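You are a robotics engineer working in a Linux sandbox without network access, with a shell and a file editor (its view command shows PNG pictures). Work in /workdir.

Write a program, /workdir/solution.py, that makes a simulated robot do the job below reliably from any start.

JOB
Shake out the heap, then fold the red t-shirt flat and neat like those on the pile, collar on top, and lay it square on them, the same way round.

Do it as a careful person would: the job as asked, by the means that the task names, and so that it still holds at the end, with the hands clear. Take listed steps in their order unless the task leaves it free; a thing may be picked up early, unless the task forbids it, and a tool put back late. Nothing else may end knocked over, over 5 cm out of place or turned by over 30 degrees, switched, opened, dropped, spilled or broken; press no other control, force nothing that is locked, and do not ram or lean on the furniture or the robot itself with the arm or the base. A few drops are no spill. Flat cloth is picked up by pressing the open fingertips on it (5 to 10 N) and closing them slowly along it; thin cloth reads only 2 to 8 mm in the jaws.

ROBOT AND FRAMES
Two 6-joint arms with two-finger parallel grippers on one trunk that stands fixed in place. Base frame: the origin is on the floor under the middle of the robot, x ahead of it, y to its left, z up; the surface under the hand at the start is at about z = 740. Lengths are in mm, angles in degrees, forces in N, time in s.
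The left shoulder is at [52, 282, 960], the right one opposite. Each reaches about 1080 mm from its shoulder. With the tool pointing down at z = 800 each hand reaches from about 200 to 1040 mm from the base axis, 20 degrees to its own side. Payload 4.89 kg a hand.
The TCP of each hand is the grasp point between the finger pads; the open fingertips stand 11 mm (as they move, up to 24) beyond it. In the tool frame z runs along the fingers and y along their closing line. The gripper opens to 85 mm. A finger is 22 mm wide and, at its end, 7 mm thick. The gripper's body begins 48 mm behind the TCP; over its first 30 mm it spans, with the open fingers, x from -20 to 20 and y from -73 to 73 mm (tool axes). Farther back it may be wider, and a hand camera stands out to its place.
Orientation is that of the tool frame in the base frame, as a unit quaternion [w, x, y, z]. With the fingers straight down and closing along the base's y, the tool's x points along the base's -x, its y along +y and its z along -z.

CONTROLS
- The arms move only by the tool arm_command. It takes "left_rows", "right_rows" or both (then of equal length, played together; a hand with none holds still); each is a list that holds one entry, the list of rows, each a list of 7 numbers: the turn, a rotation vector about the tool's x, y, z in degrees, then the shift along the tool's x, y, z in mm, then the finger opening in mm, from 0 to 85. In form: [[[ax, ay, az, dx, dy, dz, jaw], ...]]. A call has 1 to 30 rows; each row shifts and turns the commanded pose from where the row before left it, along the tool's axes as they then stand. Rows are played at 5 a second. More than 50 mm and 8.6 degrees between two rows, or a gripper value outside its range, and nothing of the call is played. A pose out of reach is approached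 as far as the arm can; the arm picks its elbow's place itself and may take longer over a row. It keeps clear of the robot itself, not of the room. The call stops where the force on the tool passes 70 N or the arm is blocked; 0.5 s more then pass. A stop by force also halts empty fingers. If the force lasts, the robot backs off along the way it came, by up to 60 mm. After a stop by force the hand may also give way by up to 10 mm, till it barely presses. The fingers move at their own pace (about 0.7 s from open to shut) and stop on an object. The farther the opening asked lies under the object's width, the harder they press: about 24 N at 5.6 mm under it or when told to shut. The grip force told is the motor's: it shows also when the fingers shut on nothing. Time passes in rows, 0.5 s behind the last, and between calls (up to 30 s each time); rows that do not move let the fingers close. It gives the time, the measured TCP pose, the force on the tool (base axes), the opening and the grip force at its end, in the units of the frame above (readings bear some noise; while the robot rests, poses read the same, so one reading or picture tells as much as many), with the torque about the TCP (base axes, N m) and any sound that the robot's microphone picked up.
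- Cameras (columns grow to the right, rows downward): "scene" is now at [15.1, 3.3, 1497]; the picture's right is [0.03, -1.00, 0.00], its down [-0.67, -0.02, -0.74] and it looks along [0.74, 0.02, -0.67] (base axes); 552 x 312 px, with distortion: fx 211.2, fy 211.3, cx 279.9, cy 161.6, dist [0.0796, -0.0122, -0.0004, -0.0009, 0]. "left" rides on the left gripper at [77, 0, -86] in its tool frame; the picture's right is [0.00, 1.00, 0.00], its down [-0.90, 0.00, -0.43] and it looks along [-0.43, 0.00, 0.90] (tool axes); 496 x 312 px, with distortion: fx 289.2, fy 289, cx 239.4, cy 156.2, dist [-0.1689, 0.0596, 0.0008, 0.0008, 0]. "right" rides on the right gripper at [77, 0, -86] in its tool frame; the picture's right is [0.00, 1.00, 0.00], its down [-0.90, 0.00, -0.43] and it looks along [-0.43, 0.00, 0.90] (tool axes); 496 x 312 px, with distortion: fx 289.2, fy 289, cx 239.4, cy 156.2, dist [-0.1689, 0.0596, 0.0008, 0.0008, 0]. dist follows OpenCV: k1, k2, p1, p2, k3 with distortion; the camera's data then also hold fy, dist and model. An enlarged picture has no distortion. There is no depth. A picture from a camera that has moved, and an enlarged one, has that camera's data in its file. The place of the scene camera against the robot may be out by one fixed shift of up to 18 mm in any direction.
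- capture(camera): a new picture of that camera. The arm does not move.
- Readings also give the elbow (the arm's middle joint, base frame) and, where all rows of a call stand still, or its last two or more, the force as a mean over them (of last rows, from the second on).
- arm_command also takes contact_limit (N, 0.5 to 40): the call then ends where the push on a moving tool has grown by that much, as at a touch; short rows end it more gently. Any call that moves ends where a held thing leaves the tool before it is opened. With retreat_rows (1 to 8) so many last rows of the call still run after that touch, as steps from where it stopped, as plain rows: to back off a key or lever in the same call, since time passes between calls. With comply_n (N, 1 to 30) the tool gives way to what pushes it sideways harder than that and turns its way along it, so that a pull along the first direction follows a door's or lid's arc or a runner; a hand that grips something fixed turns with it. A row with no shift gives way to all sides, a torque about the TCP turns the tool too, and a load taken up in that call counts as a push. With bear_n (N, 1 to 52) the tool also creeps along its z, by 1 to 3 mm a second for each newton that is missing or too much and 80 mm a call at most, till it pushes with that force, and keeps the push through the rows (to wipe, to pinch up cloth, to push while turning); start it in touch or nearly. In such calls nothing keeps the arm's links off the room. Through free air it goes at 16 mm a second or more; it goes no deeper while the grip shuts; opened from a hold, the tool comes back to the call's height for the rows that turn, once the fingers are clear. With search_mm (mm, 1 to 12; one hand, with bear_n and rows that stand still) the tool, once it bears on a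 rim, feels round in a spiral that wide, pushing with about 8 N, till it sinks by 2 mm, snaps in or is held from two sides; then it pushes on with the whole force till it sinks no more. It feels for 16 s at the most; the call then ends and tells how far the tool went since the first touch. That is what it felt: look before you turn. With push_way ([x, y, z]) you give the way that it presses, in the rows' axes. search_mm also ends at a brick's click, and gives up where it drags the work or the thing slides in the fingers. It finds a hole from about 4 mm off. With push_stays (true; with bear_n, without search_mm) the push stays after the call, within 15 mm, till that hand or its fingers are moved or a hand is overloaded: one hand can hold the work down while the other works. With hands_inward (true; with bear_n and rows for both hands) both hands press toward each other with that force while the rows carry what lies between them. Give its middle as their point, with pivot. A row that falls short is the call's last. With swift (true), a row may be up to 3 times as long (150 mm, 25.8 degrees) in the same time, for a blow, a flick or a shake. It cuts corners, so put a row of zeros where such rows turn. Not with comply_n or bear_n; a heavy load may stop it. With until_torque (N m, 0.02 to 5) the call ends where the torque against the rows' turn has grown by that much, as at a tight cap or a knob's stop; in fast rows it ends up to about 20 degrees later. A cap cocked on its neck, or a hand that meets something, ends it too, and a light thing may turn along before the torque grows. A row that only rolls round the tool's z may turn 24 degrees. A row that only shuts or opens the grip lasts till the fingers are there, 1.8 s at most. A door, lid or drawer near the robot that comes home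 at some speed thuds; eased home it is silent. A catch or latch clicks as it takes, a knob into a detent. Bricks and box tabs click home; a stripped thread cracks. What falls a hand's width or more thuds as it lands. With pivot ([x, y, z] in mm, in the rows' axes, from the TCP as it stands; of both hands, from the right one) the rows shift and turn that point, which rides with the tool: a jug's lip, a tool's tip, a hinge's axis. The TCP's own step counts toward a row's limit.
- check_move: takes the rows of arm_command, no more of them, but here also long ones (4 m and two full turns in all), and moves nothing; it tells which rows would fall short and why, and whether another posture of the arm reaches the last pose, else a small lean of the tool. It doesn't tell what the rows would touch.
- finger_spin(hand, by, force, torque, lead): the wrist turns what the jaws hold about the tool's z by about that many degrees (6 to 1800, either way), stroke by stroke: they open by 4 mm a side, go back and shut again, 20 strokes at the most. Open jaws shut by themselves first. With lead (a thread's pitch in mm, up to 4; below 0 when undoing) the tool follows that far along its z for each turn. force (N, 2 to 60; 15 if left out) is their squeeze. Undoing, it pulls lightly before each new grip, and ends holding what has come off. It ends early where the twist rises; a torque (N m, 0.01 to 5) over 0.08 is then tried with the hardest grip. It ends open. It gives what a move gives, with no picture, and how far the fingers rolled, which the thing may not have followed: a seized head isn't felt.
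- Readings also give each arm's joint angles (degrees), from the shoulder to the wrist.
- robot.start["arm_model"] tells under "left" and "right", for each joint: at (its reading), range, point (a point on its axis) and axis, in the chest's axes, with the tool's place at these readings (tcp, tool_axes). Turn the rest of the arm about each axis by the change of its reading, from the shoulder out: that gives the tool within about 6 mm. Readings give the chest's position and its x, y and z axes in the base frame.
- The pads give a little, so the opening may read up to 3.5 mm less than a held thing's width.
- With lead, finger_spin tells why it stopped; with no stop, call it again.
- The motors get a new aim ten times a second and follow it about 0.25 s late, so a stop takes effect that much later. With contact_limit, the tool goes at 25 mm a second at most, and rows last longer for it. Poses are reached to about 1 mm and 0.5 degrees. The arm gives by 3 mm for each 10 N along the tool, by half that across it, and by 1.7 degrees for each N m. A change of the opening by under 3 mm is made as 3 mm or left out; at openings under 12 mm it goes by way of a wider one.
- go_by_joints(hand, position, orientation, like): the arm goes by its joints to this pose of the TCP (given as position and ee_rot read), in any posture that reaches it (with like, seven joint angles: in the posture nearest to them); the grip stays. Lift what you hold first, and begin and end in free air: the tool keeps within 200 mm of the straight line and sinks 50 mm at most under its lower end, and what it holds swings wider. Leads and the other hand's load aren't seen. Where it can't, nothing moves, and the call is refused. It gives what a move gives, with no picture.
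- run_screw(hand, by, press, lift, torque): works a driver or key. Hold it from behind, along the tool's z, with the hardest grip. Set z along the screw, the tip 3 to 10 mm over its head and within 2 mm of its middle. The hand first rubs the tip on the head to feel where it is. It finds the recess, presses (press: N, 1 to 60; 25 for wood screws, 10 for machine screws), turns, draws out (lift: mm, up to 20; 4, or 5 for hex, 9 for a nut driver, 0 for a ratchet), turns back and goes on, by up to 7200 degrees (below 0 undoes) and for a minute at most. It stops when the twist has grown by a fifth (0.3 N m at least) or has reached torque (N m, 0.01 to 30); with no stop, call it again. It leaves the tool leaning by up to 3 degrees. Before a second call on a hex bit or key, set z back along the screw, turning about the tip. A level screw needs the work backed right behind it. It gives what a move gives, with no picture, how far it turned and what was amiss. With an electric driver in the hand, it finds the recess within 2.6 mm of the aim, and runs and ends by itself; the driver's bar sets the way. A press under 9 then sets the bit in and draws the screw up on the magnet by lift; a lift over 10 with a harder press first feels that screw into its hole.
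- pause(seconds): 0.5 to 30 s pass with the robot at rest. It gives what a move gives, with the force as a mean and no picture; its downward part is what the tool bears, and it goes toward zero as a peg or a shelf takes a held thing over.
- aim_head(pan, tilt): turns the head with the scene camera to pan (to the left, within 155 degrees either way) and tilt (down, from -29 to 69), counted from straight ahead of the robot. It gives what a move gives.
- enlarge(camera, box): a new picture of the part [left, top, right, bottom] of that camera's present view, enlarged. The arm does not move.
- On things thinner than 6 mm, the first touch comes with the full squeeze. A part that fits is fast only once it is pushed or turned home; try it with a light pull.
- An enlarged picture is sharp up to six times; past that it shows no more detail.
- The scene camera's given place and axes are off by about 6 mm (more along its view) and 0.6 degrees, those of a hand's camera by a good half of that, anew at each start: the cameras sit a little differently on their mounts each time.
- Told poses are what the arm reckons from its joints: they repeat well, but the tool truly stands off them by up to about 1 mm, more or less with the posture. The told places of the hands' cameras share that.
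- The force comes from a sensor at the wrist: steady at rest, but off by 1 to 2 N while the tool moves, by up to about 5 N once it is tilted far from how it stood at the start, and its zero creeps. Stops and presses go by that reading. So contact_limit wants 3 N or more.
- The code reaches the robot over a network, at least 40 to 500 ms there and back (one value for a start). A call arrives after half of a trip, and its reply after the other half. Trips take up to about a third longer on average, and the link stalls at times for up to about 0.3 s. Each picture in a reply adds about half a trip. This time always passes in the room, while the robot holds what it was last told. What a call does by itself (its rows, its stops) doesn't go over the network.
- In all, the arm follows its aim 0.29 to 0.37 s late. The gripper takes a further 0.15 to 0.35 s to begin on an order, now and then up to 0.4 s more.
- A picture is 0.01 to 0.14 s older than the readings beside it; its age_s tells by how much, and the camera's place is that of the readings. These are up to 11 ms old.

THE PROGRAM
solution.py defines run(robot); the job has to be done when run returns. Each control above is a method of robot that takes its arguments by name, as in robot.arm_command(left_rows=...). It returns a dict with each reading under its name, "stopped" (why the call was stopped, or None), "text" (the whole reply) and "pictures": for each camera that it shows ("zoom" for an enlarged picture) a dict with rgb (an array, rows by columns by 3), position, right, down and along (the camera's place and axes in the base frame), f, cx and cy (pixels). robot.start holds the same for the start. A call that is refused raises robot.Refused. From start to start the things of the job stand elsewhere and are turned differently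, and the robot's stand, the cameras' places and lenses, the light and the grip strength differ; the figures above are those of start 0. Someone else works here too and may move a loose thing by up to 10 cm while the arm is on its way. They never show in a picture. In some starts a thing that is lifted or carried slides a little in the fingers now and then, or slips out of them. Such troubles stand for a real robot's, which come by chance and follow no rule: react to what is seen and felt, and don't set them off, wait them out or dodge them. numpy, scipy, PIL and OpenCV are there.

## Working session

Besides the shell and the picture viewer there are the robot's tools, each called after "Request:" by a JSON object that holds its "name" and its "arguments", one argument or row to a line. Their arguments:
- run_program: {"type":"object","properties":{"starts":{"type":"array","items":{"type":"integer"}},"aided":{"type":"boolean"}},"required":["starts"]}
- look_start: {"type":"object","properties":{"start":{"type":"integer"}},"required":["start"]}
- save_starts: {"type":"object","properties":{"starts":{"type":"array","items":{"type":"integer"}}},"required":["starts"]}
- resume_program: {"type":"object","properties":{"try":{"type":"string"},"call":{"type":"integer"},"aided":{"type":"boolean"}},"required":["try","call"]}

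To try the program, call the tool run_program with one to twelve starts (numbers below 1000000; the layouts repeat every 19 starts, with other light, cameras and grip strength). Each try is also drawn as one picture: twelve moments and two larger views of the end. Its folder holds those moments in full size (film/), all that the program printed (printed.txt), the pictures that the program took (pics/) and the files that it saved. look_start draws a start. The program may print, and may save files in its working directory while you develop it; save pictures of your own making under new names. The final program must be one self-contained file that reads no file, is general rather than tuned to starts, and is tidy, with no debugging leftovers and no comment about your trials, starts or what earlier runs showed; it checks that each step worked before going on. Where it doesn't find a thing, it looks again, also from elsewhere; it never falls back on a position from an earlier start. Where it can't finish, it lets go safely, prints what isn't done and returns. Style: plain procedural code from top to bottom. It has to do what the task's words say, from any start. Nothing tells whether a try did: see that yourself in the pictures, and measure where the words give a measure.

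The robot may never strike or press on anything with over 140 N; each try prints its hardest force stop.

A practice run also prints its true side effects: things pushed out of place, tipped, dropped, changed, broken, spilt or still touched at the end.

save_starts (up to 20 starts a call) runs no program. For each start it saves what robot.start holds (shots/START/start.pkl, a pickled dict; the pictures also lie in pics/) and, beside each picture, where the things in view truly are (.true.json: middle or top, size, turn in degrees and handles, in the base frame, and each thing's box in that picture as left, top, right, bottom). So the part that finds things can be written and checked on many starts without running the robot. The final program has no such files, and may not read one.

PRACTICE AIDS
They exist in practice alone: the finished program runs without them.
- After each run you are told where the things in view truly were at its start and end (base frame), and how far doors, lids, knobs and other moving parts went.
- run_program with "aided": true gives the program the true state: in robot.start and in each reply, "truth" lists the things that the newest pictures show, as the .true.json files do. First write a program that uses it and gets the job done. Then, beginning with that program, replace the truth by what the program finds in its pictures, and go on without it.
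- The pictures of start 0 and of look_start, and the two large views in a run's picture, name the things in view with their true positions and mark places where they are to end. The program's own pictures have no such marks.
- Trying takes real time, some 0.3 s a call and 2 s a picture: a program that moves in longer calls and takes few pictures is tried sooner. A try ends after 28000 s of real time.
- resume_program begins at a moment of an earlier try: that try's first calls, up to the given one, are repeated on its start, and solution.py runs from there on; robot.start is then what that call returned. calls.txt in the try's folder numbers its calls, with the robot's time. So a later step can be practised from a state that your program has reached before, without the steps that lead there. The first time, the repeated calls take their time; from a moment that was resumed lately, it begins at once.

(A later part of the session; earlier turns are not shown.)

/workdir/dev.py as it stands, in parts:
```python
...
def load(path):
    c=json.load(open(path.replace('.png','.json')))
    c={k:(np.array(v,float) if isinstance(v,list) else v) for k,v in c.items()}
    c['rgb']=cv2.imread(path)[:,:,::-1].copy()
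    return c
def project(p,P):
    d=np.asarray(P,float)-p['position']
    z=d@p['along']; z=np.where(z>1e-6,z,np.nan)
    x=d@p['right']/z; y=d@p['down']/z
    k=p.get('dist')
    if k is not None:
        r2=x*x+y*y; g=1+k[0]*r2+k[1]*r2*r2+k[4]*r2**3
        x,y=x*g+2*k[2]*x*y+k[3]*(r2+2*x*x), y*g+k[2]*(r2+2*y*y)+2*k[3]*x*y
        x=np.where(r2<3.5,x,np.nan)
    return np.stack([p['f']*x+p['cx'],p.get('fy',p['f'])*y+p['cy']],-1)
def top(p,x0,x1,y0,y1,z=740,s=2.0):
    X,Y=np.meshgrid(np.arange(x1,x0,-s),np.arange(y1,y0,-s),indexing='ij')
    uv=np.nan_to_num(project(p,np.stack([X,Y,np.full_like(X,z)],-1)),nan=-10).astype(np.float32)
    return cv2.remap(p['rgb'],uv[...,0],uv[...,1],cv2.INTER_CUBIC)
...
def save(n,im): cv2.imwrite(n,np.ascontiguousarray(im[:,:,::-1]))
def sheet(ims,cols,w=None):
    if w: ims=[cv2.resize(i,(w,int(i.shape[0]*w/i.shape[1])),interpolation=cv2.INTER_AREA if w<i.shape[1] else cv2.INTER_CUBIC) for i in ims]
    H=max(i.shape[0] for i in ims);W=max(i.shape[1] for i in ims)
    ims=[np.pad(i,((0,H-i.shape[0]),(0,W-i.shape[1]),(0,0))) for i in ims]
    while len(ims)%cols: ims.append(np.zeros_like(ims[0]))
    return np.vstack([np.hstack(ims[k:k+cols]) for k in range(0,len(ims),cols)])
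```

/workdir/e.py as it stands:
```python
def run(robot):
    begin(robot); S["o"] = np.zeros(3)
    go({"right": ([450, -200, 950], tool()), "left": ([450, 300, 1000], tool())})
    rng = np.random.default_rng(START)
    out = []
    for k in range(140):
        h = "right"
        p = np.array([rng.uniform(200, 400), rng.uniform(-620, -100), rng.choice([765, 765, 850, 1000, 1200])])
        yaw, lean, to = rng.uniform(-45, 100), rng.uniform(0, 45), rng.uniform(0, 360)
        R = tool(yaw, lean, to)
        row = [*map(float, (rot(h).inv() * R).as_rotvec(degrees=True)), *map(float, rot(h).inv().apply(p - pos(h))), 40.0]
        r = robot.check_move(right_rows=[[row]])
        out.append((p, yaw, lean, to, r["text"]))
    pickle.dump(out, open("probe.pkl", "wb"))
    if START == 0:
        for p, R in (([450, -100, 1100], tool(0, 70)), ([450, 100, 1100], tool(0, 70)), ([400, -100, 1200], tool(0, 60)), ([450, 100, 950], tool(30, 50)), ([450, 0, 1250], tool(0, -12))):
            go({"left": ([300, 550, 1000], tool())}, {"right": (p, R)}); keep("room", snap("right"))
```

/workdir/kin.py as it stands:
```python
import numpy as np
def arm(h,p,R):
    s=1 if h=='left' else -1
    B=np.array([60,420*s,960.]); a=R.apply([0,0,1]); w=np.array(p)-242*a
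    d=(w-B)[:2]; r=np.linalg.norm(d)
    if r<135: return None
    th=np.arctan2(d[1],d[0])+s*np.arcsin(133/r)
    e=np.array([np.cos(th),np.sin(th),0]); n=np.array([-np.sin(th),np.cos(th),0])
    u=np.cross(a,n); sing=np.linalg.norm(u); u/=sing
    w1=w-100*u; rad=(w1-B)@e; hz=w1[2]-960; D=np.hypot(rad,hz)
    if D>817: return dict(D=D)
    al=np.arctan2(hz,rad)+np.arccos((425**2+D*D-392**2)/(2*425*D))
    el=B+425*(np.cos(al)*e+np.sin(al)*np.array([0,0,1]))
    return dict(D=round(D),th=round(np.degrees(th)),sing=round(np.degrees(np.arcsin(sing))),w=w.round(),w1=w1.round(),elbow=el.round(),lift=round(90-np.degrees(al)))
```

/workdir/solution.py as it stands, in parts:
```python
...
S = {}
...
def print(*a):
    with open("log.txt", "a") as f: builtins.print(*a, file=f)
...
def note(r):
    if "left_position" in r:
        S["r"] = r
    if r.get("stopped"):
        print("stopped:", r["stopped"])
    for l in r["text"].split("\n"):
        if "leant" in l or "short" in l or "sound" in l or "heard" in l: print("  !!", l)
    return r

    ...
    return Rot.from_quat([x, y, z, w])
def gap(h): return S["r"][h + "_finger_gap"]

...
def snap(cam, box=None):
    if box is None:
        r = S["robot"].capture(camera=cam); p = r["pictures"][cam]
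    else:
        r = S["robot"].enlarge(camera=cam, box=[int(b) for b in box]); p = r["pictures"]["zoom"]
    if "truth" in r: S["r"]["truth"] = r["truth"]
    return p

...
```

```bash
mkdir -p /workdir/src /workdir/old; cd /workdir; mv e.py kin.py ks.py old/; cat > src/a_motion.py <<'E'
"""Shakes out the red t-shirt, folds it and lays it on the pile.

Places are in the table's frame: its origin is the near left corner of the top, its axes are the
base's. A hand's pose is [x, y, z, yaw, lean x, lean y, jaw]: the point where the shut fingertips
meet, the turn about the vertical, the way and angle by which the fingers lean, and the opening.
"""
import cv2
import numpy as np
from scipy.spatial.transform import Rotation

HANDS = ("left", "right")
SIDE = {"left": 1.0, "right": -1.0}
UP = np.array([0.0, 0.0, 1.0])
TABLE_HEIGHT = 740.0
TIP = 24.0

# What stands round the table, as boxes: low corner, high corner, distance to keep.
ROOM = [
    ((0, -1400, -40), (600, 0, 0), 6),  # table top
    ((600, -2000, -800), (900, 0, 1500), 20),  # wall
    ((300, -1400, 605), (600, -5, 900), 25),  # shelf
    ((318, -900, 565), (355, -95, 605), 20),  # lamp
    ((470, -80, 500), (600, -56, 605), 10),  # left bracket
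    ((470, -680, 500), (600, -655, 605), 10),  # right bracket
    ((578, -245, 410), (600, -155, 495), 15),  # light switch
    ((488, 0, -800), (900, 1000, 1500), 25),  # door and its frame
    ((415, 93, 250), (490, 151, 310), 25),  # door knob
]
# The hand as balls in the tool frame (x, y, z, radius), and the radii of the arm's balls.
HAND_BALLS = np.array([
    [0, 48, -63, 25], [0, -48, -63, 25], [0, 0, -90, 40], [0, 0, -140, 42], [0, 0, -190, 42],
    [0, 0, -262, 44], [77, 0, -90, 27], [-52, 0, -115, 27]], float)
RADII = np.r_[HAND_BALLS[:, 3], [44, 44, 44, 46, 44, 44, 46, 58]]
TILTS = np.array([(x, y) for x in range(-72, 73, 9) for y in range(-72, 73, 9)
                  if np.hypot(x, y) <= 72], float)

world = {}


class Setback(Exception):
    """A step didn't work; the hands let go and the program looks again."""


# ---------------------------------------------------------------- geometry

def unit(angle):
    return np.array([np.cos(np.radians(angle)), np.sin(np.radians(angle))])


def bearing(way):
    return np.degrees(np.arctan2(way[1], way[0]))


def wrap(angle):
    return (angle + 180) % 360 - 180


def length(vectors):
    return np.linalg.norm(vectors, axis=-1)


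def orientation(poses):
    poses = np.reshape(poses, (-1, 7))
    zero = np.zeros(len(poses))
    tilt = Rotation.from_rotvec(np.c_[poses[:, 5], -poses[:, 4], zero], degrees=True)
    turn = Rotation.from_rotvec(np.c_[zero, zero, poses[:, 3]], degrees=True)
    return tilt * turn * Rotation.from_quat([0, 1, 0, 0])


def pose_of(hand):
    w, x, y, z = world["reading"][hand + "_ee_rot"]
    axes = Rotation.from_quat([x, y, z, w])
    along = axes.apply(UP)
    lean = unit(bearing(along)) * np.degrees(np.arccos(np.clip(-along[2], -1, 1)))
    upright = Rotation.from_rotvec([-lean[1], lean[0], 0], degrees=True) * axes
    tip = world["reading"][hand + "_position"] + along * TIP - world["corner"]
    return np.r_[tip, bearing(upright.apply([-1, 0, 0])), lean, world["jaw"][hand]]


def changed(pose, at=None, by=None, yaw=None, lean=None, jaw=None):
    pose = pose.copy()
    if at is not None:
        pose[:len(at)] = at
    if by is not None:
        pose[:len(by)] += by
    if yaw is not None:
        pose[3] = yaw
    if lean is not None:
        pose[4:6] = lean
    if jaw is not None:
        pose[6] = jaw
    return pose


def shoulder(hand):
    return np.array([60.0, 420.0 * SIDE[hand], 960.0]) - world["corner"]


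def arm_shape(hand, poses):
    """The middles of the balls that cover hand and arm, and by how much each pose is out of reach."""
    flat = np.reshape(poses, (-1, 7))
    axes = orientation(flat).as_matrix()
    along = axes[:, :, 2]
    tcp = flat[:, :3] - TIP * along
    wrist = tcp - 242 * along
    base = shoulder(hand)
    span = length((wrist - base)[:, :2])
    pan = np.arctan2(*(wrist - base).T[1::-1]) + SIDE[hand] * np.arcsin(133 / np.maximum(span, 134))
    ahead = np.c_[np.cos(pan), np.sin(pan), 0 * pan]
    aside = np.cross(UP, ahead)
    link = np.cross(along, aside)
    bend = np.maximum(length(link), 1e-6)
    link /= bend[:, None]
    knuckle = wrist - 100 * link
    cuff = knuckle + SIDE[hand] * 133 * aside
    out, rise = ((cuff - base) * ahead).sum(1), (cuff - base)[:, 2]
    stretch = np.hypot(out, rise)
    lift = np.arctan2(rise, out) + np.arccos(np.clip((26961 + stretch ** 2) / (850 * stretch), -1, 1))
    elbow = base + 425 * (np.cos(lift)[:, None] * ahead + np.sin(lift)[:, None] * UP)
    roll = np.degrees(np.arccos(np.clip(-(axes[:, :, 0] * link).sum(1), -1, 1)))
    short = np.max([stretch - 795, 170 - stretch, 120 - out, 150 * (0.45 - bend), 3 * (roll - 165),
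                    3 * (-SIDE[hand] * np.degrees(pan) - 66)], 0)
    arm = [wrist, knuckle, (knuckle + cuff) / 2] + [cuff + (elbow - cuff) * t for t in (0, 0.2, 0.45, 0.7, 1)]
    balls = np.concatenate([tcp[:, None] + np.einsum("nij,bj->nbi", axes, HAND_BALLS[:, :3]),
                            np.stack(arm, 1)], 1).astype(np.float32)
    shape = np.shape(poses)[:-1]
    return balls.reshape(shape + (-1, 3)), short.reshape(shape)


def trouble(hand, poses, other=None):
    """By how many mm each pose is out of reach or too near to the room or the other arm."""
    balls, worst = arm_shape(hand, poses)
    lowest = balls.reshape(-1, 3).min(0) - 90
    highest = balls.reshape(-1, 3).max(0) + 90
    for low, high, keep in world["boxes"]:
        if (lowest < high).all() and (highest > low).all():
            gaps = length(balls - np.clip(balls, np.float32(low), np.float32(high)))
            worst = np.maximum(worst, (RADII + keep - gaps).max(-1))
    if other is not None:
        others = arm_shape("right" if hand == "left" else "left", other)[0]
        squares = ((balls ** 2).sum(-1)[..., None] + (others ** 2).sum(-1)[..., None, :]
                   - 2 * balls @ np.swapaxes(others, -1, -2))
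        gaps = (np.sqrt(np.maximum(squares, 0)) - np.float32(RADII)).min(-1)
        worst = np.maximum(worst, (RADII + 15 - gaps).max(-1))
    return np.maximum(worst, 0)


def clear_path(hand, path, other):
    """The same way for the fingertips, with the hand leaning aside where the arm needs that."""
    if not trouble(hand, path[1:], other[1:]).any():
        return path
    knots = np.unique(np.linspace(0, len(path) - 1, 12).round().astype(int))
    tries = np.repeat(path[knots, None], len(TILTS), 1)
    tries[..., 4:6] += TILTS
    bad = trouble(hand, tries, other[knots, None])
    away = (length(TILTS) / 30) ** 2
    cost = away + 3 * (bad > 0) + (bad / 3) ** 2
    cost[-1] += 4 * away
    jump = 0.5 * (length(TILTS[:, None] - TILTS) / 9) ** 2
    total, links = np.where(away == 0, 0, np.inf), []
    for row, apart in zip(cost[1:], np.diff(knots)):
        sums = total + jump / apart
        links.append(sums.argmin(1))
        total = sums.min(1) + row
    picks = [total.argmin()]
    for link in links[::-1]:
        picks.insert(0, link[picks[0]])
    path = path.copy()
    for axis in (0, 1):
        path[:, 4 + axis] += np.interp(np.arange(len(path)), knots, TILTS[picks, axis])
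    return path


# ---------------------------------------------------------------- motion

def command(**arguments):
    reading = world["robot"].arm_command(**arguments)
    world["reading"] = reading
    note(reading)  #D
    return reading


def turns_and_shifts(path):
    axes = orientation(path)
    tcp = path[:, :3] - TIP * axes.apply(UP)
    return (axes[:-1].inv() * axes[1:]).as_rotvec(degrees=True), axes[:-1].inv().apply(np.diff(tcp, axis=0))


def rows_needed(path, step):
    turns, shifts = turns_and_shifts(path)
    return np.ceil(np.maximum(length(turns) / (step / 6), length(shifts) / step) - 1e-6).clip(1).astype(int)


def divided(path, counts):
    parts = [np.linspace(a, b, n + 1)[1:] for a, b, n in zip(path, path[1:], counts)]
    return np.concatenate([path[:1]] + parts)


def move(*legs, step=48.0, **options):
    """Moves through the legs. A leg tells for each hand what changes; it may set "rows" or "step"."""
    hands = [hand for hand in HANDS if any(hand in leg for leg in legs)]
    paths = {hand: [pose_of(hand)] for hand in HANDS}
    counts = []
    for leg in legs:
        for hand in HANDS:
            paths[hand].append(changed(paths[hand][-1], **leg.get(hand, {})))
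        counts.append(max([leg.get("rows", 1)] + [
            rows_needed(np.array(paths[hand][-2:]), leg.get("step", step))[0] for hand in hands]))
    paths = {hand: divided(np.array(paths[hand]), counts) for hand in HANDS}
    if world["boxes"]:
        pairs = [(hand, other) for hand in hands for other in HANDS if other != hand]
        for hand, other in pairs:
            paths[hand] = clear_path(hand, paths[hand], paths[other])
        for hand, other in pairs:
            bad = trouble(hand, paths[hand], paths[other])
            tight(hand, paths[hand], bad)  #D
            if bad.max() > max(15, bad[0] + 3):
                raise Setback("no clear way for the %s hand" % hand)
    if max(leg.get("step", step) for leg in legs) > 50:
        options["swift"] = True
    limit = 148 if options.get("swift") else 49
    counts = np.max([rows_needed(paths[hand], limit) for hand in hands], 0)
    rows = {}
    for hand in hands:
        path = divided(paths[hand], counts)
        rows[hand] = np.c_[(*turns_and_shifts(path), path[1:, 6].clip(0, 85))]
    for first in range(0, counts.sum(), 30):
        reading = command(**{hand + "_rows": [rows[hand][first:first + 30].tolist()] for hand in hands}, **options)
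        for hand in hands:
            world["jaw"][hand] = rows[hand][first:first + 30][-1, 6]
        if reading["stopped"]:
            if "contact_limit" in options:
                break
            raise Setback("the arm was stopped: %s" % reading["stopped"])
    return reading


def each(hands, **change):
    return {hand: change for hand in hands}


def gap(hand):
    return world["reading"][hand + "_finger_gap"]

E
cat > src/b_vision.py <<'E'

# ---------------------------------------------------------------- seeing

CELL = 2.0
TABLE_GRID = np.stack(np.meshgrid(np.arange(-60, 620, CELL), np.arange(-640, 60, CELL), indexing="ij"), -1)


def take_picture(camera, box=None):
    if box is None:
        reply = world["robot"].capture(camera=camera)
    else:
        reply = world["robot"].enlarge(camera=camera, box=[int(side) for side in box])
    picture = dict(reply["pictures"][camera if box is None else "zoom"])
    picture["position"] = picture["position"] - world["corner"]
    seen(reply, picture)  #D
    return picture


def project(picture, places, z):
    offset = np.concatenate([places, np.full(np.shape(places)[:-1] + (1,), z)], -1) - picture["position"]
    depth = np.maximum(offset @ picture["along"], 1e-3)
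    x, y = offset @ picture["right"] / depth, offset @ picture["down"] / depth
    k1, k2, p1, p2, _ = picture.get("dist", np.zeros(5))
    square = np.minimum(x * x + y * y, 2.0)
    gain = 1 + k1 * square + k2 * square ** 2
    x, y = (x * gain + 2 * p1 * x * y + p2 * (square + 2 * x * x),
            y * gain + 2 * p2 * x * y + p1 * (square + 2 * y * y))
    return np.stack([picture["f"] * x + picture["cx"], picture.get("fy", picture["f"]) * y + picture["cy"]], -1)


def top_view(picture, grid, z=3.0):
    """The logarithm of the colour at each place of the grid; black where the picture doesn't reach."""
    pixels = project(picture, grid, z).clip(-9, 9999).astype(np.float32)
    colour = cv2.GaussianBlur(picture["rgb"].astype(np.float32), (0, 0), 0.7)
    return np.log(cv2.remap(colour, pixels[..., 0], pixels[..., 1], cv2.INTER_LINEAR) + 6)


def patch(middle, heading, along, across, cell=CELL):
    """A grid round the middle; its first index runs along the heading, its second to the left."""
    a, b = np.meshgrid(np.arange(-along, along + 0.1, cell), np.arange(-across, across + 0.1, cell), indexing="ij")
    return middle + a[..., None] * unit(heading) + b[..., None] * unit(heading + 90)


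def largest(mask):
    mask = cv2.morphologyEx(mask.astype(np.uint8), cv2.MORPH_OPEN, np.ones((3, 3), np.uint8))
    outlines = cv2.findContours(mask, cv2.RETR_EXTERNAL, cv2.CHAIN_APPROX_NONE)[0]
    filled = np.zeros_like(mask)
    if outlines:
        cv2.drawContours(filled, [max(outlines, key=cv2.contourArea)], 0, 1, -1)
    return filled > 0


def red(view):
    redness = view[..., 0] - view[..., 1]
    wood = (redness < 0.4) & (view[..., 1] - view[..., 2] > 0.15) & (view[..., 0] > 4.5)
    if (redness > 0.52).sum() < 50 or wood.sum() < 50:
        return redness > 0.47
    return redness > 0.55 * np.median(redness[redness > 0.52]) + 0.45 * np.median(redness[wood])


def blue(view):
    return (view[..., 2] - view[..., 0] > 0.3) & (view[..., 2] > 4.0)


def outline_of(mask, grid):
    outline = max(cv2.findContours(mask.astype(np.uint8), cv2.RETR_EXTERNAL, cv2.CHAIN_APPROX_NONE)[0], key=len)
    return grid[outline[:, 0, 1], outline[:, 0, 0]]


def find_table():
    """Finds the near and the left edge of the wooden top and sets the table's frame."""
    world.update(corner=TABLE_HEIGHT * UP, boxes=[])
    xs, ys = np.arange(100, 620, CELL), np.arange(-500, 400, CELL)
    grid = np.stack(np.meshgrid(xs, ys, indexing="ij"), -1)
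    move({"left": dict(at=[400, max(pose_of("left")[1], 250)]), "right": dict(at=[380, min(pose_of("right")[1], -120)])}, step=70)
    for y in (-120, -260, -20):
        move({"right": dict(at=[350, y, 500], yaw=0, lean=[-12, 0], jaw=85)}, step=70)
        view = top_view(take_picture("right"), grid, 0.0)
        warmth = (view[..., 0] - view[..., 2]).clip(0, 0.4)
        profile = np.convolve(warmth[:, np.abs(ys - y + 150) < 70].mean(1), [1] * 6 + [-1] * 6, "same")[:180] / 6
        near = profile[6:].argmax() + 6
        side = np.convolve(warmth[near + 10:near + 80].mean(0), [-1] * 6 + [1] * 6, "same")[100:-6] / 6
        if profile[near] > 0.12 and side.max() > 0.12:
            world["corner"] = np.array([xs[near] - 1, ys[side.argmax() + 100] - 1, TABLE_HEIGHT])
            chest = (np.array([-200, -520, 0]) - world["corner"], np.array([120, 520, 950]) - world["corner"], 0)
            world["boxes"] = ROOM + [chest]
            log("corner", world["corner"], profile[near], side.max())  #D
            return
    raise Setback("the table's edges weren't found")


def left_aside():
    return dict(at=[430 - world["corner"][0], min(330 - world["corner"][1], 120), 230], lean=[0, 0], jaw=85)


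def look_at_table():
    """Takes the hands out of the way and gives the picture and the shirt's shape on TABLE_GRID."""
    left, right = pose_of("left"), pose_of("right")
    legs = [{"left": left_aside(), "right": dict(at=[150, -235, 500], yaw=0, lean=[-12, 0], jaw=85)}]
    if min(left[2], right[2]) < 150 or right[0] > 200:
        legs.insert(0, {"left": dict(at=[min(left[0], 250), left[1] + 80, max(left[2], 170)]),
                        "right": dict(at=[min(right[0], 180), right[1], max(right[2], 220)], yaw=right[3] * 0.6)})
    move(*legs, step=85)
    picture = take_picture("right")
    return picture, largest(red(top_view(picture, TABLE_GRID)))

E
cat > src/dbg.py <<'E'

import os, pickle, time, builtins
START = int(os.getcwd().split("start")[-1].split("_")[0]) if "start" in os.getcwd() else -1
np.set_printoptions(suppress=True, precision=1, linewidth=200)
DEV = {"n": 0, "t0": time.time(), "tag": "x"}
def log(*a):
    with open("log.txt", "a") as f: builtins.print("[%.1f]" % world["reading"]["time_s"], *a, file=f)
def note(r):
    DEV["calls"] = DEV.get("calls", 0) + 1
    if r.get("stopped"): log("stopped:", r["stopped"])
    for l in r["text"].split("\n"):
        if "leant" in l or "short" in l or "sound" in l or "heard" in l: log("  !!", l[:200])
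    if "truth" in r: DEV["truth"] = r["truth"]
def tight(hand, path, bad):
    if bad[1:].max() > 4: log("  tight", hand, round(bad[1:].max()), path[1 + bad[1:].argmax()].round())
def seen(reply, picture):
    DEV["calls"] = DEV.get("calls", 0) + 1
    if "truth" in reply: DEV["truth"] = reply["truth"]
    DEV["n"] += 1
    t = [x for x in DEV.get("truth", []) if x["name"].startswith("red")]
    pickle.dump(dict(picture, truth=t[0] if t else None, corner=world["corner"], time=world["reading"]["time_s"], poses={h: pose_of(h) for h in HANDS}), open("k%02d_%s.pkl" % (DEV["n"], DEV["tag"]), "wb"))
def tag(name): DEV["tag"] = name
def tell(name):
    r = world["reading"]
    log(name, "call", DEV.get("calls"), "real %.0f" % (time.time() - DEV["t0"]), *["%s %s F%s gap %.1f" % (h[0], pose_of(h)[:6].round().astype(int), np.array(r[h + "_force"]), gap(h)) for h in HANDS])
    t = [x for x in DEV.get("truth", []) if x["name"].startswith("red")]
    if t and "own_corners" in t[0]: log("      T", (np.array(t[0]["own_corners"] + [t[0]["neck"]]) - world["corner"]).astype(int).tolist(), t[0].get("lies_open"), t[0]["top_z"] - 740)

E
cat > src/t_look.py <<'E'
def run(robot):
    world.update(robot=robot, reading=robot.start, jaw={hand: 85.0 for hand in HANDS})
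    tag("table"); find_table()
    tag("over"); look_at_table(); tell("over")
    move({"right": dict(at=[180, -600, 400])}, {"right": dict(at=[170, -690, 300], lean=[-8, 0])}, step=80)
    tag("pile"); p = take_picture("right")
    grid = patch(np.array([290, -690.]), 0, 300, 300)
    c = grid[largest(blue(top_view(p, grid, 48)))].mean(0)
    move({"right": dict(at=[c[0] - 20, c[1], 250], lean=[-18, 0])}, step=80)
    take_picture("right"); take_picture("right", [110, 10, 390, 250]); tell("pile")
    move({"right": dict(at=[200, -200, 200], lean=[0, 0])}, {"right": dict(at=[430, -150, 190], lean=[5, 0])}, step=80)
    tag("heap"); take_picture("right"); tell("heap")
E
cat > build.py <<'E'
import sys,re
# build.py part... -> solution.py ; with "final" first, strips the lines marked #D and leaves the hooks out
args=sys.argv[1:]; final=args[0]=='final'
parts=['a_motion','b_vision']+([] if final else ['dbg'])+args[final:]
s=''.join(open(f'src/{p}.py').read() for p in parts)
if final: s=''.join(l for l in s.splitlines(True) if not l.rstrip().endswith('#D'))
open('solution.py','w').write(s)
compile(s,'solution.py','exec')
E
cat > ks.py <<'E'
import sys,glob,os,pickle
from dev import *
# ks.py run starts names cols width [o|x0,x1,y0,y1[,z]]   (table frame)
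run,starts,pat,cols,w=sys.argv[1:6]; w=int(w)
ims=[]
ss=starts.split(',') if starts!='all' else sorted({d.split('start')[1].split('_')[0] for d in glob.glob(f'runs/{run}*')},key=int)
for s in ss:
    fs=[]
    for q in pat.split(','): fs+=glob.glob(f'runs/{run}*_start{s}/k*{q}.pkl')+glob.glob(f'runs/{run}*_start{s}_*/k*{q}.pkl')
    for f in sorted(set(fs)):
        p=pickle.load(open(f,'rb')); im=p['rgb']
        if len(sys.argv)>6:
            b=[int(x) for x in sys.argv[6].split(',')] if ',' in sys.argv[6] else (-30,600,-580,50)
            im=top(p,b[0],b[1],b[2],b[3],b[4] if len(b)>4 else 3,(b[3]-b[2])/w)
        im=cv2.resize(im,(w,int(im.shape[0]*w/im.shape[1])),interpolation=cv2.INTER_AREA if w<im.shape[1] else cv2.INTER_CUBIC)
        cv2.putText(im,s+' '+os.path.basename(f)[:-4],(3,14),0,0.5,(0,0,0),3); cv2.putText(im,s+' '+os.path.basename(f)[:-4],(3,14),0,0.5,(0,255,255),1); ims.append(im)
save('v/a.png',sheet(ims,int(cols)))
E
cat > fake.py <<'E'
"""A kinematic stand-in for the robot: plays rows, takes no pictures of its own."""
import numpy as np, pickle
from scipy.spatial.transform import Rotation as Rot
O={0:(0,0),1:(50,-250),2:(-50,50),3:(0,-150),4:(0,-150),5:(-50,-250),10:(-50,-250),6:(0,-300),7:(-50,-50),12:(-50,-50),13:(-50,-50),8:(0,-100),14:(0,-100),17:(0,-100),9:(-100,50),11:(50,-250),15:(0,0),16:(0,100),18:(0,0)}
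class Fake:
    def __init__(s,start):
        s.start=pickle.load(open(f'/workdir/shots/{start}/start.pkl','rb')); s.r={k:v for k,v in s.start.items()}; s.r['text']=''; s.r['stopped']=None; s.corner=np.array([300+O[start][0],150+O[start][1],740.])
    def arm_command(s,**k):
        for h in ('left','right'):
            if h+'_rows' not in k: continue
            rows=k[h+'_rows'][0]; assert 1<=len(rows)<=30
            w,x,y,z=s.r[h+'_ee_rot']; R=Rot.from_quat([x,y,z,w]); p=np.array(s.r[h+'_position'],float); m=3 if k.get('swift') else 1
            for r in rows:
                assert np.linalg.norm(r[:3])<=8.6*m and np.linalg.norm(r[3:6])<=50*m and 0<=r[6]<=85,r
                p=p+R.apply(r[3:6]); R=R*Rot.from_rotvec(r[:3],degrees=True)
            x,y,z,w=R.as_quat(); s.r=dict(s.r); s.r[h+'_ee_rot']=[w,x,y,z]; s.r[h+'_position']=list(p); s.r[h+'_finger_gap']=max(rows[-1][6],3.0)
        s.r['time_s']+=len(rows)*0.2+0.7
        return s.r
    def capture(s,camera): return dict(s.r,pictures={camera:s.start['pictures'][camera]})
    def enlarge(s,camera,box): return dict(s.r,pictures={'zoom':s.start['pictures'][camera]})
E
python build.py t_look; mkdir -p /tmp/f; cd /tmp/f; rm -f *; python - <<'E'
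import sys,time; sys.path.insert(0,'/workdir')
from fake import *; import solution as S
for st in (0,5,6,9,16,18):
    r=Fake(st); S.world.update(robot=r,reading=r.start,jaw={'left':85.,'right':85.})
    try: S.find_table()
    except S.Setback as e: print(e)
    S.world['corner']=r.corner; S.world['boxes']=S.ROOM+[(np.array([-200,-520,0])-r.corner,np.array([120,520,950])-r.corner,0)]
    t=time.time(); S.look_at_table()
    S.move({"right": dict(at=[180, -600, 400])}, {"right": dict(at=[170, -690, 300], lean=[-8, 0])}, step=80)
    S.move({"right": dict(at=[340, -690, 250], lean=[-18, 0])}, step=80); print(S.pose_of('right'))
    S.move({"right": dict(at=[200, -200, 200], lean=[0, 0])}, {"right": dict(at=[430, -150, 190], lean=[5, 0])}, step=80); print(st,S.pose_of('right'),time.time()-t)
# the probe against the model
import pickle
bad=[]
for s in (0,14):
    for p,yaw,lean,to,t in pickle.load(open(f'/workdir/runs/007_start{s}/probe.pkl','rb')):
        S.world['corner']=np.zeros(3); S.world['boxes']=[(np.array([-200,-520,0]),np.array([120,520,950]),0)]
        P=np.r_[p,yaw,S.unit(to)*lean,40]; P[:3]+=S.orientation(P).apply([0,0,24])[0]
        bad.append((S.trouble('right',P[None])[0],'every row is in reach' in t))
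bad=np.array(bad); print('ok',np.percentile(bad[bad[:,1]==1,0],[50,75,90,95,100]),'short',np.sort(bad[bad[:,1]==0,0])[:10])
E
cat /tmp/f/log.txt
```

```text
[ 340. -690.  250.   -0.   -9.  -27.   85.]
0 [ 430. -150.  190.   -0.    5.   -0.   85.] 0.3881378173828125
[ 340. -690.  250.    0.  -18.  -18.   85.]
5 [ 430. -150.  190.    0.    5.   -0.   85.] 0.28989696502685547
[ 340. -690.  250.    0.  -18.  -18.   85.]
6 [ 430. -150.  190.    0.    5.   -0.   85.] 0.2872333526611328
[ 340. -690.  250.    0.   -9.  -27.   85.]
9 [ 430. -150.  190.    0.    5.   -0.   85.] 0.23770618438720703
[ 340. -690.  250.    0.   -9.  -27.   85.]
16 [ 430. -150.  190.    0.    5.   -0.   85.] 0.2766435146331787
the table's edges weren't found
[ 340. -690.  250.    0.   -9.  -27.   85.]
18 [ 430. -150.  190.    0.    5.   -0.   85.] 0.295196533203125
ok [  0.    0.   23.8  55.6 135.9] short [ 0.  20.7 21.4 23.1 24.2 27.3 28.1 28.7 28.8 31.4]
[2.8] corner [415. 139. 740.] 0.35490821301937103 0.30098660041888553
[3.2] corner [ 325. -107.  740.] 0.37039383097241324 0.1530651648839315
[3.2] corner [ 425. -155.  740.] 0.34010955691337585 0.14690093447764715
[2.6] corner [267. 191. 740.] 0.33014116032669943 0.24204466367761293
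[2.8] corner [429. 237. 740.] 0.3516860567033291 0.250641534725825
```

```bash
cd /workdir; python - <<'E'
s=open('src/b_vision.py').read()
s=s.replace("warmth = (view[..., 0] - view[..., 2]).clip(0, 0.4)","warmth = np.where(view[..., 0] > 2, (view[..., 0] - view[..., 2]).clip(0, 0.4), 0.4)")
open('src/b_vision.py','w').write(s)
E
cat > src/t_look.py <<'E'
def run(robot):
    world.update(robot=robot, reading=robot.start, jaw={hand: 85.0 for hand in HANDS})
    tag("table"); find_table()
    tag("over"); look_at_table(); tell("over")
    move({"right": dict(at=[170, -690, 400], lean=[-3, 0])}, step=80)
    tag("pile"); p = take_picture("right")
    grid = patch(np.array([290, -690.]), 0, 300, 300)
    c = grid[largest(blue(top_view(p, grid, 48)))].mean(0)
    move({"right": dict(at=[190, c[1], 330], lean=[np.degrees(np.arctan2(c[0] - 120, 400)) - 25, 0])}, step=80)
    p = take_picture("right"); uv = project(p, c, 48)
    tag("pilez"); take_picture("right", [uv[0] - 150, max(uv[1] - 105, 0), uv[0] + 150, uv[1] + 105]); tell("pile")
    move({"right": dict(at=[200, -200, 200], lean=[0, 0])}, {"right": dict(at=[430, -150, 190], lean=[5, 0])}, step=80)
    tag("heap"); take_picture("right"); tell("heap")
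E
python build.py t_look
```

```text
(no output)
```

Request:
{"name": "run_program", "arguments": {
  "starts": [0,1,2,3,4,5,6,7,8,9,10,11],
  "aided": true
}}

```text
start 0: the program ran to its end; ended at 15 s after 12 calls; force stops 0; side effects: none; picture: runs/008_start0/film.png
truly, at the start (base frame, mm): red t-shirt middle [818.0, 15.0, 772.0], its own corners (two of the hem, then the upper outer ends) [[806.0, 93.0, 741.0], [821.0, 22.0, 741.0], [725.0, -44.0, 741.0], [885.0, 75.0, 741.0]], the middle of its top edge [804.0, -71.0, 745.0], 20% lying open; door middle [814.0, 599.0, 999.0], turned to 0.0 degrees (shut 0.0, open 100.0); light switch rocker middle [884.0, -50.0, 1193.0], turned to 7.0 degrees (shut -7.0, open 7.0)
truly, at the end (base frame, mm): red t-shirt middle [818.0, 15.0, 772.0], its own corners (two of the hem, then the upper outer ends) [[806.0, 93.0, 741.0], [821.0, 22.0, 741.0], [725.0, -44.0, 741.0], [885.0, 75.0, 741.0]], the middle of its top edge [804.0, -71.0, 745.0], 20% lying open; light switch rocker middle [884.0, -50.0, 1193.0], turned to 7.0 degrees (shut -7.0, open 7.0)
truly, parts that move: door turns from 0 (shut) to 100 (open) degrees: 0 at the start, 0 to 0 on the way, 0 at the end; light switch rocker turns from -7 (shut) to 7 (open) degrees: 7 at the start, 7 to 7 on the way, 7 at the end

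start 1: the program ran to its end; ended at 16 s after 14 calls; force stops 0; side effects: none; picture: runs/008_start1/film.png
truly, at the start (base frame, mm): red t-shirt middle [793.0, -241.0, 772.0], its own corners (two of the hem, then the upper outer ends) [[798.0, -162.0, 741.0], [797.0, -235.0, 741.0], [689.0, -278.0, 741.0], [876.0, -196.0, 741.0]], the middle of its top edge [760.0, -322.0, 745.0], 20% lying open; door middle [864.0, 349.0, 999.0], turned to 0.0 degrees (shut 0.0, open 100.0); light switch rocker middle [934.0, -300.0, 1193.0], turned to 7.0 degrees (shut -7.0, open 7.0)
truly, at the end (base frame, mm): red t-shirt middle [793.0, -241.0, 772.0], its own corners (two of the hem, then the upper outer ends) [[798.0, -162.0, 741.0], [797.0, -235.0, 741.0], [689.0, -278.0, 741.0], [876.0, -196.0, 741.0]], the middle of its top edge [760.0, -322.0, 745.0], 20% lying open; light switch rocker middle [934.0, -300.0, 1193.0], turned to 7.0 degrees (shut -7.0, open 7.0)
truly, parts that move: door turns from 0 (shut) to 100 (open) degrees: 0 at the start, 0 to 0 on the way, 0 at the end; light switch rocker turns from -7 (shut) to 7 (open) degrees: 7 at the start, 7 to 7 on the way, 7 at the end

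start 2: the program ran to its end; ended at 14 s after 14 calls; force stops 0; side effects: none; picture: runs/008_start2/film.png
truly, at the start (base frame, mm): red t-shirt middle [774.0, 45.0, 772.0], its own corners (two of the hem, then the upper outer ends) [[771.0, 123.0, 741.0], [780.0, 51.0, 741.0], [678.0, -6.0, 741.0], [842.0, 95.0, 741.0]], the middle of its top edge [754.0, -41.0, 745.0], 19% lying open; door middle [764.0, 649.0, 999.0], turned to 0.0 degrees (shut 0.0, open 100.0); light switch rocker middle [834.0, 0.0, 1193.0], turned to 7.0 degrees (shut -7.0, open 7.0)
truly, at the end (base frame, mm): red t-shirt middle [774.0, 45.0, 772.0], its own corners (two of the hem, then the upper outer ends) [[771.0, 123.0, 741.0], [780.0, 51.0, 741.0], [678.0, -6.0, 741.0], [842.0, 95.0, 741.0]], the middle of its top edge [754.0, -41.0, 745.0], 19% lying open; light switch rocker middle [834.0, 0.0, 1193.0], turned to 7.0 degrees (shut -7.0, open 7.0)
truly, parts that move: door turns from 0 (shut) to 100 (open) degrees: 0 at the start, 0 to 0 on the way, 0 at the end; light switch rocker turns from -7 (shut) to 7 (open) degrees: 7 at the start, 7 to 7 on the way, 7 at the end

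start 3: the program ran to its end; ended at 17 s after 12 calls; force stops 0; side effects: none; picture: runs/008_start3/film.png
truly, at the start (base frame, mm): red t-shirt middle [822.0, -139.0, 772.0], its own corners (two of the hem, then the upper outer ends) [[833.0, -60.0, 741.0], [828.0, -133.0, 741.0], [718.0, -170.0, 741.0], [890.0, -103.0, 746.0]], the middle of its top edge [786.0, -218.0, 745.0], 19% lying open; door middle [814.0, 450.0, 999.0], turned to 0.0 degrees (shut 0.0, open 100.0); light switch rocker middle [884.0, -200.0, 1193.0], turned to 7.0 degrees (shut -7.0, open 7.0)
truly, at the end (base frame, mm): red t-shirt middle [822.0, -139.0, 772.0], its own corners (two of the hem, then the upper outer ends) [[833.0, -60.0, 741.0], [828.0, -133.0, 741.0], [718.0, -170.0, 741.0], [890.0, -103.0, 746.0]], the middle of its top edge [786.0, -218.0, 745.0], 19% lying open; light switch rocker middle [884.0, -200.0, 1193.0], turned to 7.0 degrees (shut -7.0, open 7.0)
truly, parts that move: door turns from 0 (shut) to 100 (open) degrees: 0 at the start, 0 to 0 on the way, 0 at the end; light switch rocker turns from -7 (shut) to 7 (open) degrees: 7 at the start, 7 to 7 on the way, 7 at the end

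start 4: the program crashed; ended at 7 s after 7 calls; force stops 0; side effects: none; picture: runs/008_start4/film.png
truly, at the start (base frame, mm): red t-shirt middle [827.0, -165.0, 773.0], its own corners (two of the hem, then the upper outer ends) [[828.0, -86.0, 741.0], [833.0, -159.0, 741.0], [728.0, -210.0, 741.0], [894.0, -118.0, 747.0]], the middle of its top edge [801.0, -249.0, 745.0], 19% lying open; door middle [814.0, 449.0, 999.0], turned to 0.0 degrees (shut 0.0, open 100.0); light switch rocker middle [884.0, -200.0, 1193.0], turned to 7.0 degrees (shut -7.0, open 7.0)
truly, at the end (base frame, mm): red t-shirt middle [827.0, -165.0, 773.0], its own corners (two of the hem, then the upper outer ends) [[828.0, -86.0, 741.0], [833.0, -159.0, 741.0], [728.0, -210.0, 741.0], [894.0, -118.0, 747.0]], the middle of its top edge [801.0, -249.0, 745.0], 19% lying open
truly, parts that move: door turns from 0 (shut) to 100 (open) degrees: 0 at the start, 0 to 0 on the way, 0 at the end; light switch rocker turns from -7 (shut) to 7 (open) degrees: 7 at the start, 7 to 7 on the way, 7 at the end
Traceback (most recent call last):
  File "solution.py", line 381, in run
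    tag("table"); find_table()
                  ~~~~~~~~~~^^
  File "solution.py", line 333, in find_table
    raise Setback("the table's edges weren't found")
<run_path>.Setback: the table's edges weren't found

start 5: the program crashed; ended at 9 s after 7 calls; force stops 0; side effects: none; picture: runs/008_start5/film.png
truly, at the start (base frame, mm): red t-shirt middle [750.0, -167.0, 771.0], its own corners (two of the hem, then the upper outer ends) [[776.0, -96.0, 733.0], [755.0, -163.0, 741.0], [639.0, -177.0, 741.0], [839.0, -145.0, 742.0]], the middle of its top edge [697.0, -237.0, 745.0], 20% lying open; door middle [764.0, 350.0, 999.0], turned to 0.0 degrees (shut 0.0, open 100.0); light switch rocker middle [834.0, -300.0, 1193.0], turned to 7.0 degrees (shut -7.0, open 7.0)
truly, at the end (base frame, mm): red t-shirt middle [750.0, -167.0, 771.0], its own corners (two of the hem, then the upper outer ends) [[776.0, -96.0, 733.0], [755.0, -163.0, 741.0], [639.0, -177.0, 741.0], [839.0, -145.0, 742.0]], the middle of its top edge [697.0, -237.0, 745.0], 20% lying open; door middle [764.0, 350.0, 999.0], turned to 0.0 degrees (shut 0.0, open 100.0)
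truly, parts that move: door turns from 0 (shut) to 100 (open) degrees: 0 at the start, 0 to 0 on the way, 0 at the end; light switch rocker turns from -7 (shut) to 7 (open) degrees: 7 at the start, 7 to 7 on the way, 7 at the end
Traceback (most recent call last):
  File "solution.py", line 381, in run
    tag("table"); find_table()
                  ~~~~~~~~~~^^
  File "solution.py", line 333, in find_table
    raise Setback("the table's edges weren't found")
<run_path>.Setback: the table's edges weren't found

start 6: the program crashed; ended at 8 s after 7 calls; force stops 0; side effects: none; picture: runs/008_start6/film.png
truly, at the start (base frame, mm): red t-shirt middle [783.0, -314.0, 772.0], its own corners (two of the hem, then the upper outer ends) [[755.0, -240.0, 741.0], [784.0, -307.0, 741.0], [703.0, -390.0, 741.0], [840.0, -239.0, 741.0]], the middle of its top edge [786.0, -401.0, 745.0], 20% lying open; light switch rocker middle [884.0, -350.0, 1193.0], turned to 7.0 degrees (shut -7.0, open 7.0); door middle [814.0, 299.0, 999.0], turned to 0.0 degrees (shut 0.0, open 100.0)
truly, at the end (base frame, mm): red t-shirt middle [783.0, -314.0, 772.0], its own corners (two of the hem, then the upper outer ends) [[755.0, -240.0, 741.0], [784.0, -307.0, 741.0], [703.0, -390.0, 741.0], [840.0, -239.0, 741.0]], the middle of its top edge [786.0, -401.0, 745.0], 20% lying open; door middle [814.0, 299.0, 999.0], turned to 0.0 degrees (shut 0.0, open 100.0)
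truly, parts that move: light switch rocker turns from -7 (shut) to 7 (open) degrees: 7 at the start, 7 to 7 on the way, 7 at the end; door turns from 0 (shut) to 100 (open) degrees: 0 at the start, 0 to 0 on the way, 0 at the end
Traceback (most recent call last):
  File "solution.py", line 381, in run
    tag("table"); find_table()
                  ~~~~~~~~~~^^
  File "solution.py", line 333, in find_table
    raise Setback("the table's edges weren't found")
<run_path>.Setback: the table's edges weren't found

start 7: the program ran to its end; ended at 15 s after 12 calls; force stops 0; side effects: none; picture: runs/008_start7/film.png
truly, at the start (base frame, mm): red t-shirt middle [756.0, -71.0, 772.0], its own corners (two of the hem, then the upper outer ends) [[762.0, 8.0, 741.0], [760.0, -65.0, 741.0], [651.0, -106.0, 741.0], [836.0, -27.0, 741.0]], the middle of its top edge [722.0, -151.0, 745.0], 20% lying open; door middle [764.0, 549.0, 999.0], turned to 0.0 degrees (shut 0.0, open 100.0); light switch rocker middle [834.0, -100.0, 1193.0], turned to 7.0 degrees (shut -7.0, open 7.0)
truly, at the end (base frame, mm): red t-shirt middle [756.0, -71.0, 772.0], its own corners (two of the hem, then the upper outer ends) [[762.0, 8.0, 741.0], [760.0, -65.0, 741.0], [651.0, -106.0, 741.0], [836.0, -27.0, 741.0]], the middle of its top edge [722.0, -151.0, 745.0], 20% lying open; light switch rocker middle [834.0, -100.0, 1193.0], turned to 7.0 degrees (shut -7.0, open 7.0)
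truly, parts that move: door turns from 0 (shut) to 100 (open) degrees: 0 at the start, 0 to 0 on the way, 0 at the end; light switch rocker turns from -7 (shut) to 7 (open) degrees: 7 at the start, 7 to 7 on the way, 7 at the end

start 8: the program ran to its end; ended at 12 s after 14 calls; force stops 0; side effects: none; picture: runs/008_start8/film.png
truly, at the start (base frame, mm): red t-shirt middle [785.0, -129.0, 772.0], its own corners (two of the hem, then the upper outer ends) [[803.0, -52.0, 741.0], [790.0, -124.0, 741.0], [676.0, -149.0, 741.0], [874.0, -99.0, 741.0]], the middle of its top edge [740.0, -204.0, 745.0], 20% lying open; light switch rocker middle [884.0, -150.0, 1193.0], turned to 7.0 degrees (shut -7.0, open 7.0); door middle [814.0, 499.0, 999.0], turned to 0.0 degrees (shut 0.0, open 100.0)
truly, at the end (base frame, mm): red t-shirt middle [785.0, -129.0, 772.0], its own corners (two of the hem, then the upper outer ends) [[803.0, -52.0, 741.0], [790.0, -124.0, 741.0], [676.0, -149.0, 741.0], [874.0, -99.0, 741.0]], the middle of its top edge [740.0, -204.0, 745.0], 20% lying open; light switch rocker middle [884.0, -150.0, 1193.0], turned to 7.0 degrees (shut -7.0, open 7.0)
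truly, parts that move: light switch rocker turns from -7 (shut) to 7 (open) degrees: 7 at the start, 7 to 7 on the way, 7 at the end; door turns from 0 (shut) to 100 (open) degrees: 0 at the start, 0 to 0 on the way, 0 at the end

start 9: the program ran to its end; ended at 16 s after 12 calls; force stops 0; side effects: none; picture: runs/008_start9/film.png
truly, at the start (base frame, mm): red t-shirt middle [712.0, 34.0, 772.0], its own corners (two of the hem, then the upper outer ends) [[703.0, 112.0, 741.0], [716.0, 40.0, 741.0], [617.0, -22.0, 741.0], [784.0, 93.0, 741.0]], the middle of its top edge [695.0, -51.0, 745.0], 20% lying open; door middle [714.0, 649.0, 999.0], turned to 0.0 degrees (shut 0.0, open 100.0); light switch rocker middle [784.0, 0.0, 1193.0], turned to 7.0 degrees (shut -7.0, open 7.0)
truly, at the end (base frame, mm): red t-shirt middle [712.0, 34.0, 772.0], its own corners (two of the hem, then the upper outer ends) [[703.0, 112.0, 741.0], [716.0, 40.0, 741.0], [617.0, -22.0, 741.0], [784.0, 93.0, 741.0]], the middle of its top edge [695.0, -51.0, 745.0], 20% lying open; light switch rocker middle [784.0, 0.0, 1193.0], turned to 7.0 degrees (shut -7.0, open 7.0); door middle [714.0, 649.0, 999.0], turned to 0.0 degrees (shut 0.0, open 100.0)
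truly, parts that move: door turns from 0 (shut) to 100 (open) degrees: 0 at the start, 0 to 0 on the way, 0 at the end; light switch rocker turns from -7 (shut) to 7 (open) degrees: 7 at the start, 7 to 7 on the way, 7 at the end

start 10: the program ran to its end; ended at 18 s after 16 calls; force stops 0; side effects: none; picture: runs/008_start10/film.png
truly, at the start (base frame, mm): red t-shirt middle [706.0, -274.0, 772.0], its own corners (two of the hem, then the upper outer ends) [[734.0, -200.0, 741.0], [712.0, -270.0, 741.0], [596.0, -279.0, 741.0], [799.0, -255.0, 741.0]], the middle of its top edge [652.0, -342.0, 745.0], 21% lying open; door middle [764.0, 350.0, 999.0], turned to 0.0 degrees (shut 0.0, open 100.0); light switch rocker middle [834.0, -300.0, 1193.0], turned to 7.0 degrees (shut -7.0, open 7.0)
truly, at the end (base frame, mm): red t-shirt middle [706.0, -274.0, 772.0], its own corners (two of the hem, then the upper outer ends) [[734.0, -200.0, 741.0], [712.0, -270.0, 741.0], [596.0, -279.0, 741.0], [799.0, -255.0, 741.0]], the middle of its top edge [652.0, -342.0, 745.0], 21% lying open; light switch rocker middle [834.0, -300.0, 1193.0], turned to 7.0 degrees (shut -7.0, open 7.0)
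truly, parts that move: door turns from 0 (shut) to 100 (open) degrees: 0 at the start, 0 to 0 on the way, 0 at the end; light switch rocker turns from -7 (shut) to 7 (open) degrees: 7 at the start, 7 to 7 on the way, 7 at the end

start 11: the program crashed; ended at 8 s after 7 calls; force stops 0; side effects: none; picture: runs/008_start11/film.png
truly, at the start (base frame, mm): red t-shirt middle [776.0, -237.0, 772.0], its own corners (two of the hem, then the upper outer ends) [[745.0, -164.0, 741.0], [777.0, -230.0, 741.0], [699.0, -317.0, 741.0], [830.0, -160.0, 741.0]], the middle of its top edge [782.0, -324.0, 745.0], 21% lying open; door middle [864.0, 350.0, 999.0], turned to 0.0 degrees (shut 0.0, open 100.0)
truly, at the end (base frame, mm): red t-shirt middle [776.0, -237.0, 772.0], its own corners (two of the hem, then the upper outer ends) [[745.0, -164.0, 741.0], [777.0, -230.0, 741.0], [699.0, -317.0, 741.0], [830.0, -160.0, 741.0]], the middle of its top edge [782.0, -324.0, 745.0], 21% lying open
truly, parts that move: door turns from 0 (shut) to 100 (open) degrees: 0 at the start, 0 to 0 on the way, 0 at the end
Traceback (most recent call last):
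  File "solution.py", line 381, in run
    tag("table"); find_table()
                  ~~~~~~~~~~^^
  File "solution.py", line 333, in find_table
    raise Setback("the table's edges weren't found")
<run_path>.Setback: the table's edges weren't found
```

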